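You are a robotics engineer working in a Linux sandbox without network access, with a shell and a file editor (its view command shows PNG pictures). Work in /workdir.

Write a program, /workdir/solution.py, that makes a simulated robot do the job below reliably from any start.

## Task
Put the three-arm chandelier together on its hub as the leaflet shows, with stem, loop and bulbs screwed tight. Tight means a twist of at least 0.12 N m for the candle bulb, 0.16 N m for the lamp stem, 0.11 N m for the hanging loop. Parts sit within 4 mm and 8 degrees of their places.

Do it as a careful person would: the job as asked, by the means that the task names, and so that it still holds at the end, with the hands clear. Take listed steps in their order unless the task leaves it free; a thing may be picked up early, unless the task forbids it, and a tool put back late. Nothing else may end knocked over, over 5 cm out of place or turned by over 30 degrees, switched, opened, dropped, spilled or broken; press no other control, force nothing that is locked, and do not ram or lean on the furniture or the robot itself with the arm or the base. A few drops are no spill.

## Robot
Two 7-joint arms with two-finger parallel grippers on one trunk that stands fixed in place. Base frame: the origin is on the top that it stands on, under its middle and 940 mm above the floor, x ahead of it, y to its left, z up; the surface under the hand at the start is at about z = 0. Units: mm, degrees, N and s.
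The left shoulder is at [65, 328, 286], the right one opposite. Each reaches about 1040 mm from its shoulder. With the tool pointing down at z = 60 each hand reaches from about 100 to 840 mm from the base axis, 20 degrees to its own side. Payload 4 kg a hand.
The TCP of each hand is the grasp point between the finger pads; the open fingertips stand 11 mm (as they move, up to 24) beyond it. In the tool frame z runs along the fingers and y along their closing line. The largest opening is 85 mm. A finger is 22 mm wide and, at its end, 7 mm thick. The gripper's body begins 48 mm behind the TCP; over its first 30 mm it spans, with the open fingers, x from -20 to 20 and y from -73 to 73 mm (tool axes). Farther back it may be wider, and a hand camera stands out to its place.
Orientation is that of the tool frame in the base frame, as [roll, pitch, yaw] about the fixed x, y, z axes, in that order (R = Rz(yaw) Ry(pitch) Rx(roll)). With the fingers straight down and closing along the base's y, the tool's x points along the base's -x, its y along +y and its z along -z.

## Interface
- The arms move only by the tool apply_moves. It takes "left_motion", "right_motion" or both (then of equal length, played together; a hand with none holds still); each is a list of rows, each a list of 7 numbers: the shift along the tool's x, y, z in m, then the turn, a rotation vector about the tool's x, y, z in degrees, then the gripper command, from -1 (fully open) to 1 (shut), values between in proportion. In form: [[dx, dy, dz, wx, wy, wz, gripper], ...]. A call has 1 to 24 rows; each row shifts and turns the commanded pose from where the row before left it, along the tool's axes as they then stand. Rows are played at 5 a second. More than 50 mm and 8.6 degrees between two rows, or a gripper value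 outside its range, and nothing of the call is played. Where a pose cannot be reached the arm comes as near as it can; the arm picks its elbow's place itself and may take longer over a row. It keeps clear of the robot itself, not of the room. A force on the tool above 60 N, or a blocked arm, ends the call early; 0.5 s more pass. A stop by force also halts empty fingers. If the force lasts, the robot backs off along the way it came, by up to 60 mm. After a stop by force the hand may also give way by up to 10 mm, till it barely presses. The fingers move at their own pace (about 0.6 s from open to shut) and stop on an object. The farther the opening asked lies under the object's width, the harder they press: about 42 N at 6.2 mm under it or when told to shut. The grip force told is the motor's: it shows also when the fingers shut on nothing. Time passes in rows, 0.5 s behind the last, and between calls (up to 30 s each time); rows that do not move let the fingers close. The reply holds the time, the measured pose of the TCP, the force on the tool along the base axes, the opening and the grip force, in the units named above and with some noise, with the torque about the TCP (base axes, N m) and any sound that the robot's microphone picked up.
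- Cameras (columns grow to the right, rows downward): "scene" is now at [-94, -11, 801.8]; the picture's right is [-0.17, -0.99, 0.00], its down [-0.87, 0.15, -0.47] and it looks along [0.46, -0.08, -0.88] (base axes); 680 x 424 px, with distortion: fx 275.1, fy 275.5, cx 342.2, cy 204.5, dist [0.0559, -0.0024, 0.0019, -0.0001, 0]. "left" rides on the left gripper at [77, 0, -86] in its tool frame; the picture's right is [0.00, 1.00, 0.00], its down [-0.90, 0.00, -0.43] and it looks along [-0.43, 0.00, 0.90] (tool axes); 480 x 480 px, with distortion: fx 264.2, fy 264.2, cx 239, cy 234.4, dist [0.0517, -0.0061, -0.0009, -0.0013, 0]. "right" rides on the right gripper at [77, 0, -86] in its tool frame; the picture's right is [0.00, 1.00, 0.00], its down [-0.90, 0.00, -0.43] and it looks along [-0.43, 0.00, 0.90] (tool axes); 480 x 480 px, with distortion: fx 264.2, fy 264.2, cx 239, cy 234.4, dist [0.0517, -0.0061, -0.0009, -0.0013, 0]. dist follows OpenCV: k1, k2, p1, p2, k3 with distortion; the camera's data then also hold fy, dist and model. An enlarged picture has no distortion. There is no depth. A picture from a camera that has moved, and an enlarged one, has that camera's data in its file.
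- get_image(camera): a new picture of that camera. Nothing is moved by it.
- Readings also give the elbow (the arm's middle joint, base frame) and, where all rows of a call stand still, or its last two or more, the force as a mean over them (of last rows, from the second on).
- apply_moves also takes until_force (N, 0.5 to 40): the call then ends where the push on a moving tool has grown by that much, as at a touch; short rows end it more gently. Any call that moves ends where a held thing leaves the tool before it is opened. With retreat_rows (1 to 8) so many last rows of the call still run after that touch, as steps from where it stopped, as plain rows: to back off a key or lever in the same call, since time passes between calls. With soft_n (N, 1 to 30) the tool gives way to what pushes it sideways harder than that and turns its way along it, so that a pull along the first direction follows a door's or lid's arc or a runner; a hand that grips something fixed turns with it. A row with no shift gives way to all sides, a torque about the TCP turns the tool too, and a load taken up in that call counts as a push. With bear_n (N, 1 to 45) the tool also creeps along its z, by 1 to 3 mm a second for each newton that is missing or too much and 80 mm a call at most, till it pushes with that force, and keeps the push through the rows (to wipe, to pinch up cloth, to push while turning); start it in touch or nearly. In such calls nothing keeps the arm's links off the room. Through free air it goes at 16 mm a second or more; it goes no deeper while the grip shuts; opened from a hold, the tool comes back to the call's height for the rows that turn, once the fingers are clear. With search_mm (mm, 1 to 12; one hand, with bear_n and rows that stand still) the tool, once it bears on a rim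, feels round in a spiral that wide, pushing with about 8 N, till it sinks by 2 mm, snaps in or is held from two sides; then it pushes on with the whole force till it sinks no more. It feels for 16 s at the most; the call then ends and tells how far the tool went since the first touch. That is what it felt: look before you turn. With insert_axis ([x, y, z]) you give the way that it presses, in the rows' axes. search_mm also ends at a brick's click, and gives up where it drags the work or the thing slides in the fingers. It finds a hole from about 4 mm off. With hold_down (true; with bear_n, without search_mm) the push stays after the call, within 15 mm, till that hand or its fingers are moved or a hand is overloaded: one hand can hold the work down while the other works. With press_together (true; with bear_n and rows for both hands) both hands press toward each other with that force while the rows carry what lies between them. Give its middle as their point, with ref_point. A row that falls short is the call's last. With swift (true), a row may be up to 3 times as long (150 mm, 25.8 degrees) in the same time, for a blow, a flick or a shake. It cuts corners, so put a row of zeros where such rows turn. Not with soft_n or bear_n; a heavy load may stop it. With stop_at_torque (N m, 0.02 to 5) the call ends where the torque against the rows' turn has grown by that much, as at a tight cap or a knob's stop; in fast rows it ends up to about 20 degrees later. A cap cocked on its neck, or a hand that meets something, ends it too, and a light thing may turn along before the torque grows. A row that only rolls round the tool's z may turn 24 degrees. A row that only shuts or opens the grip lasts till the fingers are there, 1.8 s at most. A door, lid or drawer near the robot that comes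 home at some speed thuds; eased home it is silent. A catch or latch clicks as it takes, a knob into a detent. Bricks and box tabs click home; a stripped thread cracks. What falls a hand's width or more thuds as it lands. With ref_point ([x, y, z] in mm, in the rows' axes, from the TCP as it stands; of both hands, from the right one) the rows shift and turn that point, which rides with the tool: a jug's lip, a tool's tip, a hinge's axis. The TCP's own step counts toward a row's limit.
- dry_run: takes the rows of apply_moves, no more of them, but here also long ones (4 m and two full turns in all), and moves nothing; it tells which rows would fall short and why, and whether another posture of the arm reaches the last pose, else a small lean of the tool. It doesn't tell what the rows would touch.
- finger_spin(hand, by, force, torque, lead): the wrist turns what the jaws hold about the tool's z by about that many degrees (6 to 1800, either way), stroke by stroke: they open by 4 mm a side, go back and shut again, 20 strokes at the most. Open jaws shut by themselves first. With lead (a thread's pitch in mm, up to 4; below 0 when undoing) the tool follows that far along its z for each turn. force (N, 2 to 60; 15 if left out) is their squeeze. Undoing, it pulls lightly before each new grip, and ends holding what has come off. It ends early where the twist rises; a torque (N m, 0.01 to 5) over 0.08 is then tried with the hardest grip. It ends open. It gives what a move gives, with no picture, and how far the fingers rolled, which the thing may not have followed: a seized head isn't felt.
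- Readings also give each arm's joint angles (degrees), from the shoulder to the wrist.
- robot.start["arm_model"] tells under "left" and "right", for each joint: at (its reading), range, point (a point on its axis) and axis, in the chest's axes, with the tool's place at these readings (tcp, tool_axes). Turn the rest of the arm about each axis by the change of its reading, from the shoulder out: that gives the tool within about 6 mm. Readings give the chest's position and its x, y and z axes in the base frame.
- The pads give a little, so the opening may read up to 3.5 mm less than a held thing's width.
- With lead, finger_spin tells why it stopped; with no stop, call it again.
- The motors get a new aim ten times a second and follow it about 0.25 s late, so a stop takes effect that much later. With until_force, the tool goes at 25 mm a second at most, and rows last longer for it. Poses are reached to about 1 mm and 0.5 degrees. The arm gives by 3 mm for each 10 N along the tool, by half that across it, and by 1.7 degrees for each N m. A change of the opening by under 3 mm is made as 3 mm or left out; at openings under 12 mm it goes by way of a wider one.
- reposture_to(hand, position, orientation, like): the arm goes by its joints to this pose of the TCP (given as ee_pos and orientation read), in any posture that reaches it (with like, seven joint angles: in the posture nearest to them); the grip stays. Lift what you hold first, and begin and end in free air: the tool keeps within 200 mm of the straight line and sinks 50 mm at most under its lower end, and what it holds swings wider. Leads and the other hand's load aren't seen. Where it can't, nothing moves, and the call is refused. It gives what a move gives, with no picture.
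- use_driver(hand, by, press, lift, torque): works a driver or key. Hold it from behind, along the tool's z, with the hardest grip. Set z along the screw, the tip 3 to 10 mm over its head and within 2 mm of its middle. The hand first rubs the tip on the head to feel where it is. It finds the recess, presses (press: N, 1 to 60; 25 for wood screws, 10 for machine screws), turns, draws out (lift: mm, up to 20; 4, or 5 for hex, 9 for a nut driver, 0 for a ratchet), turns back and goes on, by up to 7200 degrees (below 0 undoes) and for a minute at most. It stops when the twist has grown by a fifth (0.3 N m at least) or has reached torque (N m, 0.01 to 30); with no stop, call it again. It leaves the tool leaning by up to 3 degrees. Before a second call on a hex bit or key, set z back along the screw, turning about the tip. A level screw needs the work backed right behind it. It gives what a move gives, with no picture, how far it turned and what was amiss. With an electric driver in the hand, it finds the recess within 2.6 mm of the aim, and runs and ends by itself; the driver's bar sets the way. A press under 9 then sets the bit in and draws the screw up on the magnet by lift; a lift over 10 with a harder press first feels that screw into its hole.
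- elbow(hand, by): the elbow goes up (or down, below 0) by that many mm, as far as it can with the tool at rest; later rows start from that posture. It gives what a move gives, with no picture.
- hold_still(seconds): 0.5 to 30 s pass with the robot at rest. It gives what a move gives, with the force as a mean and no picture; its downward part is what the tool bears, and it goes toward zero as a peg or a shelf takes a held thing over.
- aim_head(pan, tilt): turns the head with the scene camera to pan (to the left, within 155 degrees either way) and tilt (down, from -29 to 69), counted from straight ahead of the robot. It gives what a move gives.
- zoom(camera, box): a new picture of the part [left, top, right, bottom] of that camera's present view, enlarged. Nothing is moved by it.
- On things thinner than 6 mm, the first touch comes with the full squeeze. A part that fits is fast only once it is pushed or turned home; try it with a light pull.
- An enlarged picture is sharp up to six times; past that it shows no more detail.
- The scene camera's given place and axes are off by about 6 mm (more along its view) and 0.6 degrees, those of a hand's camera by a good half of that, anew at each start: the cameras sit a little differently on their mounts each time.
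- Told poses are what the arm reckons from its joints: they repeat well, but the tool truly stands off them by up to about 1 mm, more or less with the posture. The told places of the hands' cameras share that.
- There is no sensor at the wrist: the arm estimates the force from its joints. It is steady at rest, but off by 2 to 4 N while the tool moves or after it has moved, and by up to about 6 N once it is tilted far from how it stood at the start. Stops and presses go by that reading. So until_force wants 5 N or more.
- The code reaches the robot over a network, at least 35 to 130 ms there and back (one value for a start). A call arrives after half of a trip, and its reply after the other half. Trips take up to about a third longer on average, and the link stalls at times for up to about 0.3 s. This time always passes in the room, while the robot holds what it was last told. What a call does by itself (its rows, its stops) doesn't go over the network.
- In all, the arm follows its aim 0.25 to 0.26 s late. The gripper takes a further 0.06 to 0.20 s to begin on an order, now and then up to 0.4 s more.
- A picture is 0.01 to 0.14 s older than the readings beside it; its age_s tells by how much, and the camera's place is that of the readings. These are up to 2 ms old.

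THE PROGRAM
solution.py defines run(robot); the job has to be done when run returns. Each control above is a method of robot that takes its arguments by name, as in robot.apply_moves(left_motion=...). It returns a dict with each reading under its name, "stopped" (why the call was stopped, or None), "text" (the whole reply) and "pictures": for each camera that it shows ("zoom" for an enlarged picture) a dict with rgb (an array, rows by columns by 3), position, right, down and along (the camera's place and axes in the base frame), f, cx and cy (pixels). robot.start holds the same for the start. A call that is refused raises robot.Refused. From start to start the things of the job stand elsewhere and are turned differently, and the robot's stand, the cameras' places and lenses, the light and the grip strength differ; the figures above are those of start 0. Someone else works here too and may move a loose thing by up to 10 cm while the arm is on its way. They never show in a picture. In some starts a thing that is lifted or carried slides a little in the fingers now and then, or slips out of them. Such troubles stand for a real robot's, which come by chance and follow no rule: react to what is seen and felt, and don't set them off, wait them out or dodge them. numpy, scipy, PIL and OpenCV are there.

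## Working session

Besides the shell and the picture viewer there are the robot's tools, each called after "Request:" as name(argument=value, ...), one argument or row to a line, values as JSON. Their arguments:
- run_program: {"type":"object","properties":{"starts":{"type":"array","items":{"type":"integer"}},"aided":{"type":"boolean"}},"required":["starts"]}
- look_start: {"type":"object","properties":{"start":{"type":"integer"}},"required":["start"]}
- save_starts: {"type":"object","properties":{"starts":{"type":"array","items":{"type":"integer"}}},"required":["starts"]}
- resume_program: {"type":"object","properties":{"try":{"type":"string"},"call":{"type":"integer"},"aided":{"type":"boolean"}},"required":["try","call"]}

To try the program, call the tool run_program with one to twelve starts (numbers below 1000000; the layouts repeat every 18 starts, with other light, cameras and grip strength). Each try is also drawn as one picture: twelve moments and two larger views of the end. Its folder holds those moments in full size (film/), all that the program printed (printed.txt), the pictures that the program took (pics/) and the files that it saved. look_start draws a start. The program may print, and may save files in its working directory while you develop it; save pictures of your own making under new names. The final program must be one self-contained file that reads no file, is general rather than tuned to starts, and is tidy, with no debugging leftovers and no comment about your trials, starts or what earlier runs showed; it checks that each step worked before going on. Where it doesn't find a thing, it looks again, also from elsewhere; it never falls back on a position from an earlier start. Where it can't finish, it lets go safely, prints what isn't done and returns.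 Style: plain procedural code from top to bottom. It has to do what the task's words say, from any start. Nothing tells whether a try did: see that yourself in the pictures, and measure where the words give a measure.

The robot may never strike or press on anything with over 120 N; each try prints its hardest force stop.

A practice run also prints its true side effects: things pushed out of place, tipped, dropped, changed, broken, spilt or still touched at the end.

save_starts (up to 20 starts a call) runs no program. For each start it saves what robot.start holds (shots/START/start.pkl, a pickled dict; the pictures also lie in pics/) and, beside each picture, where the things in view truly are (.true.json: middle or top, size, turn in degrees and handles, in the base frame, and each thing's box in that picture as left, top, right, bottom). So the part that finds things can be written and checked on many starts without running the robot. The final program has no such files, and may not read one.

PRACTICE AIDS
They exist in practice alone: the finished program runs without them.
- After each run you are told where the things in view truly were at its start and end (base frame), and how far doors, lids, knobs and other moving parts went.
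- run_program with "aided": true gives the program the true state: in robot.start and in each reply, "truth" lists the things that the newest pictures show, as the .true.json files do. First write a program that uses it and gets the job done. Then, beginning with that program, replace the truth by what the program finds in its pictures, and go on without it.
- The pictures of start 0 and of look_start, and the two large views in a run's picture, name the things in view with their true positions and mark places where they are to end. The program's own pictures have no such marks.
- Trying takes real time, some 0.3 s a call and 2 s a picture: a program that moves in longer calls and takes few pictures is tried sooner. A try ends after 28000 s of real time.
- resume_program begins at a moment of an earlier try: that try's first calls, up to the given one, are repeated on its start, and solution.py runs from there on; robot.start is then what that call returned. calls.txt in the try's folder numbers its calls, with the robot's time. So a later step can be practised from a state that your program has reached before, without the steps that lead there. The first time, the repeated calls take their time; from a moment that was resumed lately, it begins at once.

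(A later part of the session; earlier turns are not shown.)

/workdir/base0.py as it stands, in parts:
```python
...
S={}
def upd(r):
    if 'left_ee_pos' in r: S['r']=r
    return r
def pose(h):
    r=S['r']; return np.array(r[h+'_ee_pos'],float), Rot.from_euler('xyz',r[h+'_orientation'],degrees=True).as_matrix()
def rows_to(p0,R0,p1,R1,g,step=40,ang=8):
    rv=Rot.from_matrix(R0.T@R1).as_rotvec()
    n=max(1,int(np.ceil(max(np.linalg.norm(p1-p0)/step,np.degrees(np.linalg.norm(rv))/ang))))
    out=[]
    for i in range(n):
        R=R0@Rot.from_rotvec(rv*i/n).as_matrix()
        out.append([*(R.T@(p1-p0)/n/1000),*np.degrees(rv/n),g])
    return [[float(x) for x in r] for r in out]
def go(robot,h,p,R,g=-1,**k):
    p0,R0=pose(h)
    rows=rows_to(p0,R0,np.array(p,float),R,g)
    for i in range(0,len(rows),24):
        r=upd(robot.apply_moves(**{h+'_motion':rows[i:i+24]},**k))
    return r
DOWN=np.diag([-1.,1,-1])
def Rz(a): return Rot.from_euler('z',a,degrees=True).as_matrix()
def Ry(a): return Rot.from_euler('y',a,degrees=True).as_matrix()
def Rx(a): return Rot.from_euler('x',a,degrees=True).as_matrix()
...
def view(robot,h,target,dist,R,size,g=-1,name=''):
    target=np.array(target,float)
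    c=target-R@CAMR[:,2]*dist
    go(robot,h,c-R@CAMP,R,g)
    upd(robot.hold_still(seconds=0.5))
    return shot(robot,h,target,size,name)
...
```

View /workdir/tmp/m.png

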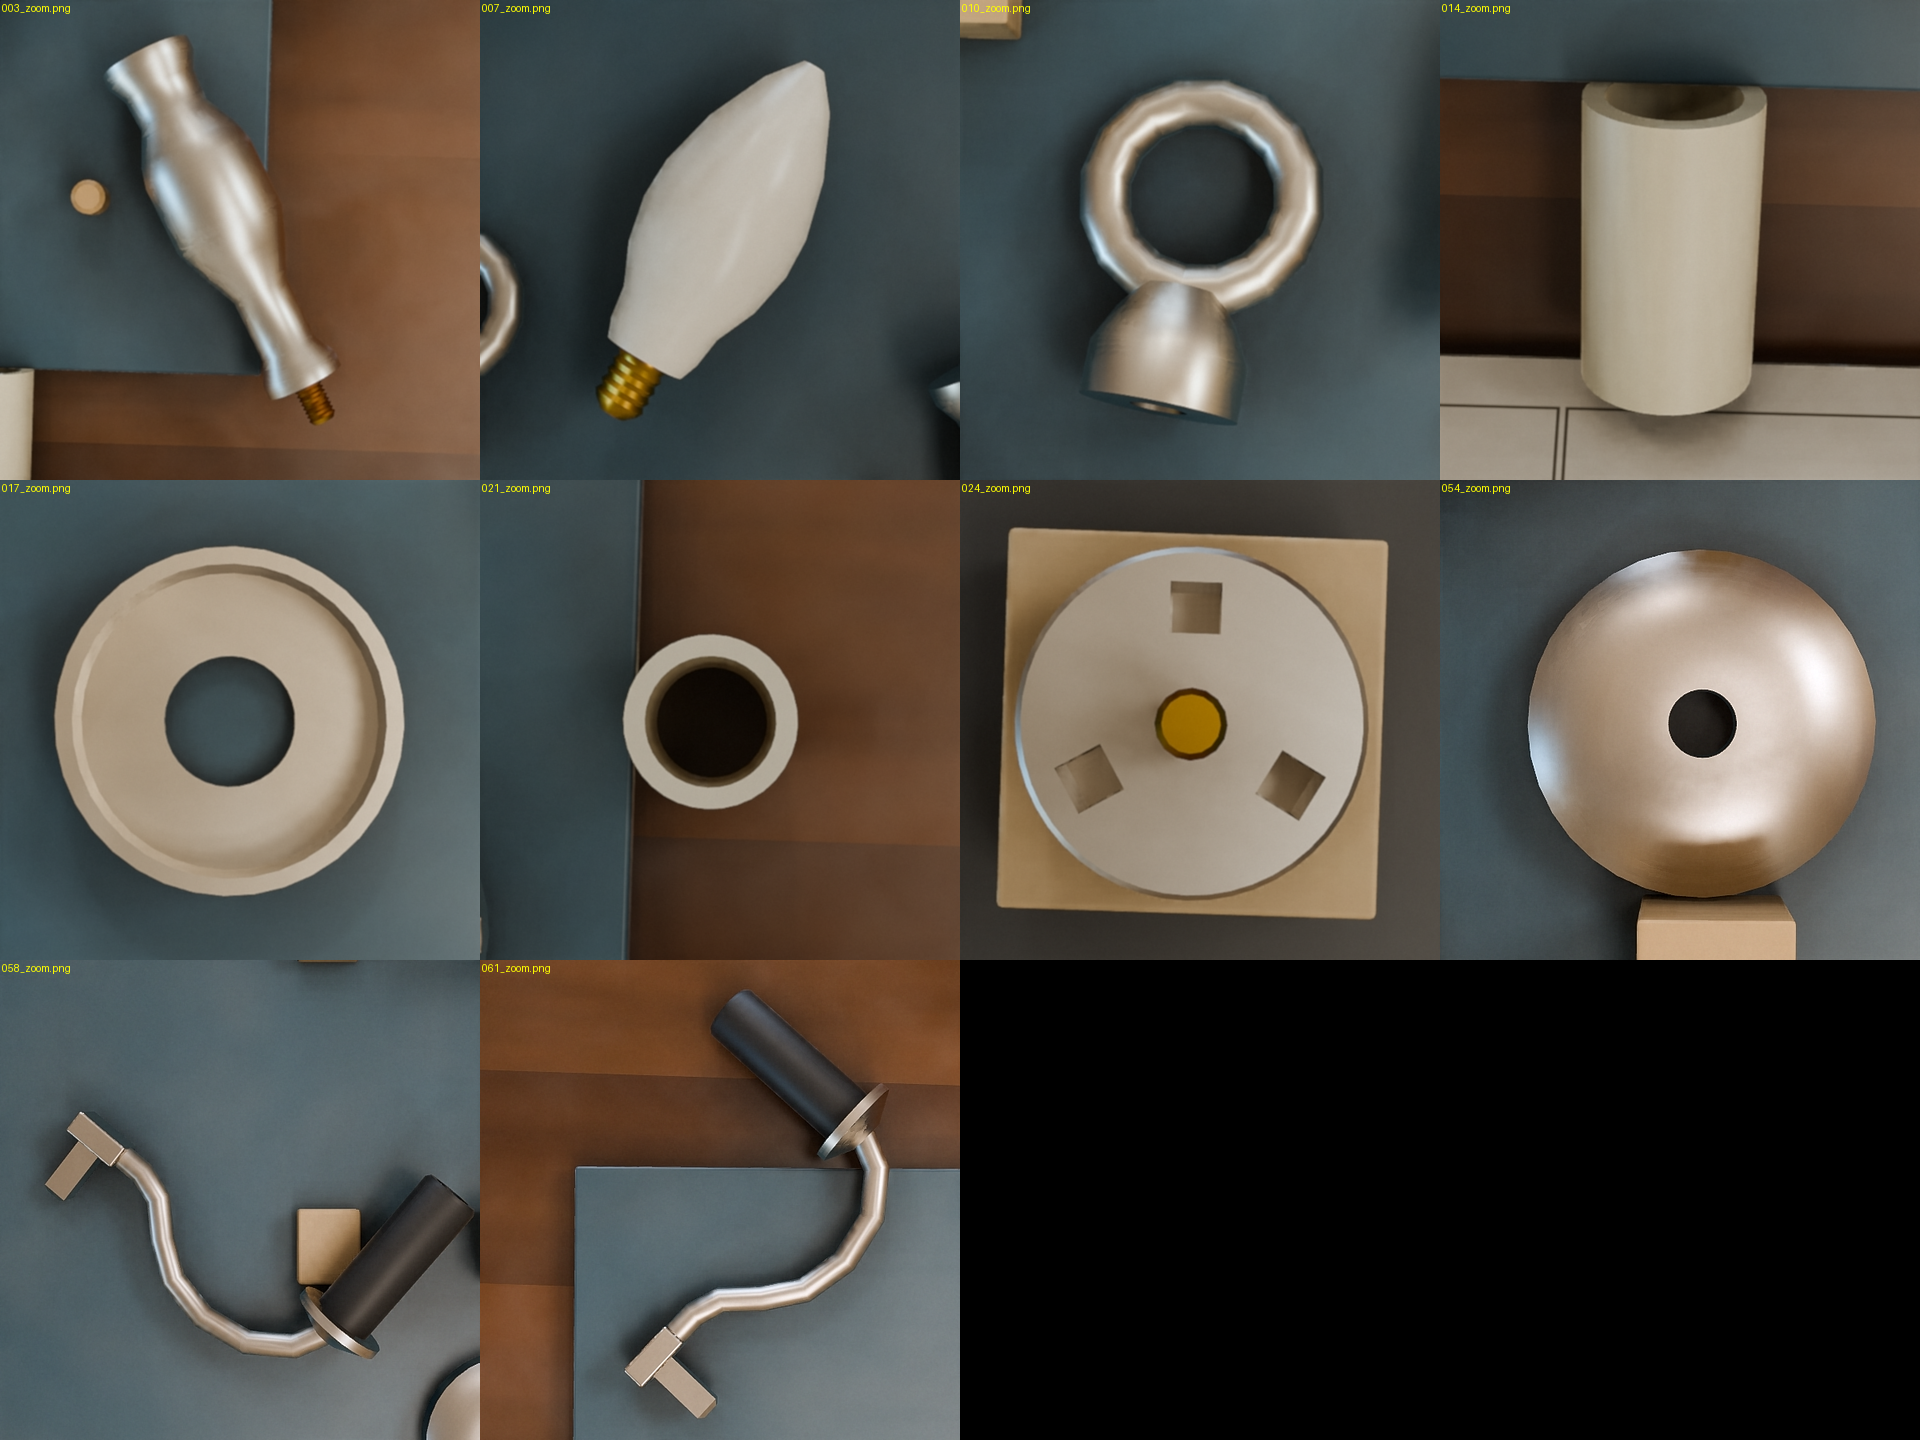

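View /workdir/tmp/m2.png

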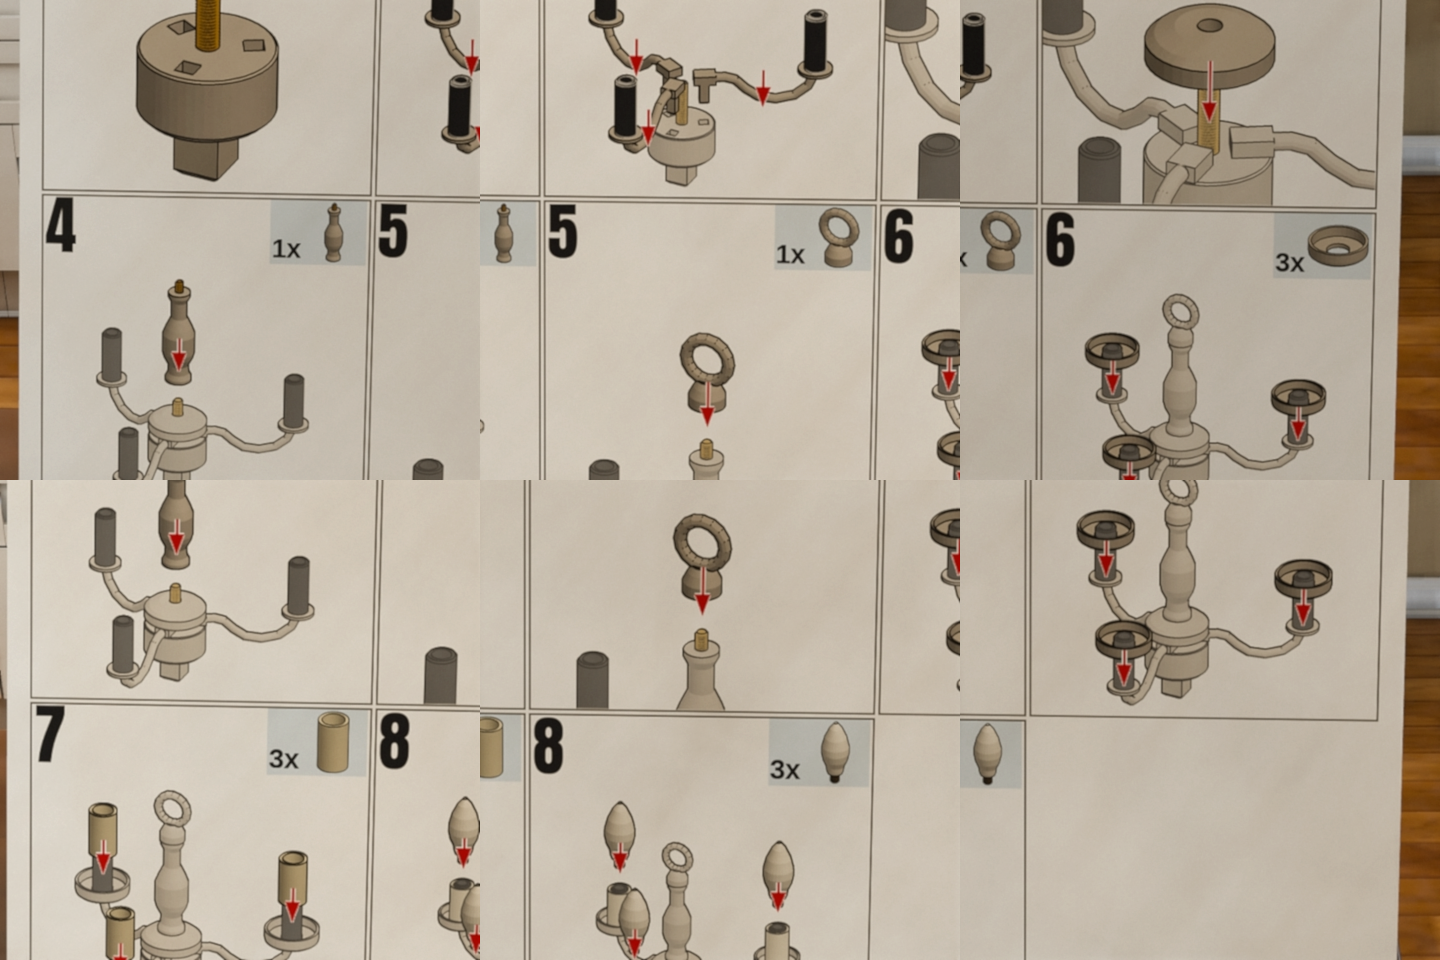

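```bash
cd /workdir; cat base0.py > solution.py; cat >> solution.py <<'E'
def eul(R): return [float(x) for x in Rot.from_matrix(R).as_euler('xyz',degrees=True)]
def short(r,h): return {k:v for k,v in r.items() if k not in('text','pictures','truth') and not k.startswith(('chest','head','left' if h=='right' else 'right'))}
def run(robot):
    import os,time
    t=time.time()
    upd(robot.start)
    p,R=pose('right')
    for tgt,RR in (([129,-296,20],DOWN),([171,-390,30],Ry(20)@DOWN),([171,-390,30],Ry(30)@Rz(180)@DOWN),([400,-200,100],Rz(170)@DOWN),([400,-200,100],Rz(-170)@DOWN),([400,300,382],DOWN)):
        r=robot.dry_run(right_motion=rows_to(p,R,np.array(tgt,float),RR,-1,200,60))
        print(r)
    V=Ry(25.5)@DOWN
    for a in (90,45,0,-45,-90,-135,-180):
        view(robot,'right',[357,2,90],230,Rz(a)@DOWN,100,name='hub')
    view(robot,'right',[357,2,90],230,Rz(-100)@V,100,name='hub')
    view(robot,'right',[357,2,80],260,Rz(-90)@Ry(70)@DOWN,130,name='hub')
    view(robot,'right',[357,2,90],230,DOWN,100,name='hub')
    for nm,c,s in (('stem',[497,-161,25],135),('bulb',[420,-244,26],105),('loop',[441,-306,17],75),('cup',[310,-196,15],75),('sleeve',[274,-131,26],80)):
        for RR in (V,Ry(-5)@DOWN,Rx(30)@V,Rx(-30)@V):
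            view(robot,'right',c,260,RR,s,name=nm)
    go(robot,'right',[330,-380,330],DOWN)
    for a in (45,0,-45,-90,-135,-180):
        view(robot,'left',[357,2,90],230,Rz(a)@DOWN,100,name='hub')
    view(robot,'left',[357,2,90],230,Rz(-100)@V,100,name='hub')
    view(robot,'left',[357,2,80],260,Rz(-90)@Ry(-40)@DOWN,130,name='hub')
    for nm,c,s in (('cover',[421,309,17],80),('arm',[343,225,23],150),('arm2',[188,143,14],150)):
        for RR in (V,Ry(-5)@DOWN,Rx(30)@V,Ry(55)@DOWN):
            view(robot,'left',c,300,RR,s,name=nm)
    go(robot,'left',[400,300,330],DOWN)
    t0=S['r']['clock']
    r=upd(robot.reposture_to(hand='right',position=[380,-100,250],orientation=eul(Rz(90)@DOWN)))
    print(t0,short(r,'right'))
    for g in (-1,0,1):
        upd(robot.apply_moves(right_motion=[[0,0,0,0,0,0,g]]))
        print(short(S['r'],'right'))
        view(robot,'left',[380,-100,320],400,Rz(-90)@Ry(-64.5)@DOWN,220,name='grip')
    go(robot,'right',[380,-100,250],DOWN,g=1)
    view(robot,'left',[360,-100,340],400,Rz(-90)@Ry(-64.5)@DOWN,260,name='grip')
    go(robot,'right',[380,-100,250],Rz(-90)@DOWN,g=1)
    view(robot,'left',[380,-100,340],400,Rz(-90)@Ry(-64.5)@DOWN,260,name='grip')
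    print(time.time()-t)
E
```

```text
(no output)
```

Request:
run_program(
  starts=[0],
)

```text
start 0: the program ran to its end; ended at 194 s after 179 calls; force stops 0; side effects: none; picture: runs/006_start0/film.png
truly, at the start (base frame, mm): lamp arm middle [188.0, 143.0, 14.0], turned 137.0 degrees; drip cup middle [163.0, -206.0, 12.0], turned 111.0 degrees; candle sleeve middle [171.0, -390.0, 23.0], turned -168.0 degrees; lamp arm middle [343.0, 225.0, 23.0], turned 49.0 degrees; drip cup middle [310.0, -196.0, 15.0], turned -92.0 degrees; candle sleeve middle [274.0, -131.0, 23.0], turned 148.0 degrees; lamp arm middle [601.0, 117.0, 10.0], turned 123.0 degrees; drip cup middle [389.0, -137.0, 12.0], turned 137.0 degrees; candle sleeve middle [557.0, -233.0, 13.0], turned -92.0 degrees; hub cover middle [421.0, 309.0, 17.0], turned -9.0 degrees; candle bulb middle [420.0, -244.0, 26.0], turned -120.0 degrees; candle bulb middle [297.0, -286.0, 26.0], turned 93.0 degrees; candle bulb middle [504.0, -347.0, 26.0], turned -72.0 degrees; lamp stem middle [497.0, -161.0, 25.0], turned 115.0 degrees; hanging loop middle [441.0, -306.0, 17.0], turned -101.0 degrees; lamp hub middle [357.0, 2.0, 73.0], turned -92.0 degrees
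truly, at the end (base frame, mm): lamp arm middle [188.0, 143.0, 14.0], turned 137.0 degrees; drip cup middle [163.0, -206.0, 12.0], turned 111.0 degrees; candle sleeve middle [171.0, -390.0, 23.0], turned -168.0 degrees; lamp arm middle [343.0, 225.0, 23.0], turned 49.0 degrees; drip cup middle [310.0, -196.0, 15.0], turned -92.0 degrees; candle sleeve middle [274.0, -131.0, 23.0], turned 148.0 degrees; lamp arm middle [601.0, 117.0, 10.0], turned 123.0 degrees; drip cup middle [389.0, -137.0, 12.0], turned 137.0 degrees; candle sleeve middle [557.0, -233.0, 13.0], turned -92.0 degrees; hub cover middle [421.0, 309.0, 17.0], turned -9.0 degrees; candle bulb middle [420.0, -244.0, 26.0], turned -120.0 degrees; candle bulb middle [297.0, -286.0, 26.0], turned 93.0 degrees; candle bulb middle [504.0, -347.0, 26.0], turned -72.0 degrees; lamp stem middle [497.0, -161.0, 25.0], turned 115.0 degrees; hanging loop middle [441.0, -306.0, 17.0], turned -101.0 degrees; lamp hub middle [357.0, 2.0, 73.0], turned -92.0 degrees
shoulder); short by 22.0 mm and 12.0 degrees; another posture of the arm reaches the last pose)', 'pictures': {}}
{'stopped': None, 'text': 'every row is in reach', 'every row is in reach': '', 'pictures': {}}
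{'stopped': None, 'text': 'right hand would fall short: row 2 (row 2: joint 6 at its end (1 is at the shoulder); short by 115.0 mm and 0.0 degrees; no clear posture reaches the last pose from here; it does with the tool turned by [21.0, -21.0, 0.0] degrees about the base axes)', 'right hand would fall short': 'row 2 (row 2: joint 6 at its end (1 is at the shoulder); short by 115.0 mm and 0.0 degrees; no clear posture reaches the last pose from here; it does with the tool turned by [21.0, -21.0, 0.0] degrees about the base axes)', 'pictures': {}}
155.1 {'stopped': None, 'clock': 169.2, 'right_ee_pos': [380.4, -99.6, 249.8], 'right_orientation': [-179.9, 0.0, -89.7], 'right_force': [1.3, 0.9, 0.5], 'right_torque': [-0.21, 0.21, -0.03], 'right_gripper_width': 85.2, 'right_grip_force': 0.1, 'right_joint angles': [56.7, 15.6, 27.2, 100.7, -7.8, 65.4, -116.9], 'right_elbow': [129.1, -236.1, 690.0]}
{'stopped': None, 'clock': 170.0, 'right_ee_pos': [380.4, -99.7, 249.7], 'right_orientation': [-179.9, 0.0, -89.7], 'right_force': [1.3, 0.7, 0.5], 'right_mean force': [1.3, 0.87, 0.58], 'right_torque': [-0.18, 0.21, -0.03], 'right_gripper_width': 85.2, 'right_grip_force': 0.0, 'right_joint angles': [56.7, 15.6, 27.2, 100.8, -7.8, 65.4, -116.9], 'right_elbow': [129.1, -236.1, 690.0], "right joints allow a turn about the tool's z of": [120.0, -310.0]}
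{'stopped': None, 'clock': 180.5, 'right_ee_pos': [380.5, -99.6, 249.8], 'right_orientation': [-179.9, 0.1, -89.8], 'right_force': [1.3, 0.7, 0.4], 'right_mean force': [1.33, 0.84, 0.35], 'right_torque': [-0.2, 0.2, -0.02], 'right_gripper_width': 42.0, 'right_grip_force': 0.0, 'right_joint angles': [56.7, 15.6, 27.2, 100.7, -7.8, 65.4, -116.9], 'right_elbow': [129.0, -236.9, 690.1], "right joints allow a turn about the tool's z of": [120.0, -310.0]}
{'stopped': None, 'clock': 183.5, 'right_ee_pos': [380.5, -99.6, 249.8], 'right_orientation': [-179.9, 0.1, -89.8], 'right_force': [1.1, 0.6, 0.3], 'right_mean force': [1.29, 0.68, 0.26], 'right_torque': [-0.18, 0.17, -0.02], 'right_gripper_width': 0.0, 'right_grip_force': 33.3, 'right_joint angles': [56.7, 15.6, 27.2, 100.8, -7.8, 65.4, -116.9], 'right_elbow': [129.0, -236.9, 690.1], "right joints allow a turn about the tool's z of": [120.0, -310.0]}
154.24810004234314
```

```bash
cd /workdir; head -c 1800 runs/006_start0/printed.txt; python3 - <<'E'
import pickle,numpy as np,cv2
from PIL import Image
L=pickle.load(open('/workdir/runs/006_start0/log.pkl','rb'))
out=[]
for l in L:
    if l['name']!='grip':continue
    p=l['pic']; t=np.array(l['read']['right_ee_pos'])
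    s=2.4
    X,Z=np.meshgrid(np.arange(-120,120,1/s),np.arange(210,-40,-1/s))
    P=np.stack([X,0*X,Z],-1)+t-p['position']
    d=P@p['along'];u=p['cx']+p['f']*(P@p['right'])/d;v=p['cy']+p['f']*(P@p['down'])/d
    im=cv2.remap((255*(p['rgb']/255)**.6).astype('u1'),u.astype('f4'),v.astype('f4'),cv2.INTER_CUBIC)
    ov=im.copy()
    for x in range(-120,120,20):
        cv2.line(ov,(int((x+120)*s),0),(int((x+120)*s),999),(0,255,0)); cv2.putText(im,str(x),(int((x+120)*s),10),0,.35,(255,0,0))
    for z in range(200,-40,-20):
        cv2.line(ov,(0,int((210-z)*s)),(999,int((210-z)*s)),(0,255,0)); cv2.putText(im,str(-z),(0,int((210-z)*s)),0,.35,(255,0,0))
    out.append(cv2.addWeighted(im,.8,ov,.2,0))
out.append(out[0]*0)
Image.fromarray(np.vstack([np.hstack(out[:3]),np.hstack(out[3:6])])).save('/workdir/tmp/m2.png')
E
```

```text
{'stopped': None, 'text': 'right hand would fall short: row 3 (row 3: joint 4 at its end (1 is at the shoulder); short by 155.0 mm and 0.0 degrees; no clear posture reaches the last pose from here)', 'right hand would fall short': 'row 3 (row 3: joint 4 at its end (1 is at the shoulder); short by 155.0 mm and 0.0 degrees; no clear posture reaches the last pose from here)', 'pictures': {}}
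{'stopped': None, 'text': 'right hand would fall short: row 3 (row 3: joint 4 at its end (1 is at the shoulder); short by 22.0 mm and 1.0 degrees; no clear posture reaches the last pose from here; it does with the tool turned by [-10.0, 11.0, 4.0] degrees about the base axes)', 'right hand would fall short': 'row 3 (row 3: joint 4 at its end (1 is at the shoulder); short by 22.0 mm and 1.0 degrees; no clear posture reaches the last pose from here; it does with the tool turned by [-10.0, 11.0, 4.0] degrees about the base axes)', 'pictures': {}}
{'stopped': None, 'text': 'right hand would fall short: row 2, 3 (row 2: joint 6, 7 at its end (1 is at the shoulder); short by 15.0 mm and 5.0 degrees; another posture of the arm reaches the last pose)', 'right hand would fall short': 'row 2, 3 (row 2: joint 6, 7 at its end (1 is at the shoulder); short by 15.0 mm and 5.0 degrees; another posture of the arm reaches the last pose)', 'pictures': {}}
{'stopped': None, 'text': 'right hand would fall short: row 2, 3 (row 2: joint 6, 7 at its end (1 is at the shoulder); short by 22.0 mm and 12.0 degrees; another posture of the arm reaches the last pose)', 'right hand would fall short': 'row 2, 3 (row 2: joint 6, 7 at its end (1 is at the shoulder); short by 22.0 mm and 12.0 degrees; another posture of the arm reaches the last pose)', 'pictures': {}}
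{'stopped': None, 'text': 'every row is in reach', '
```

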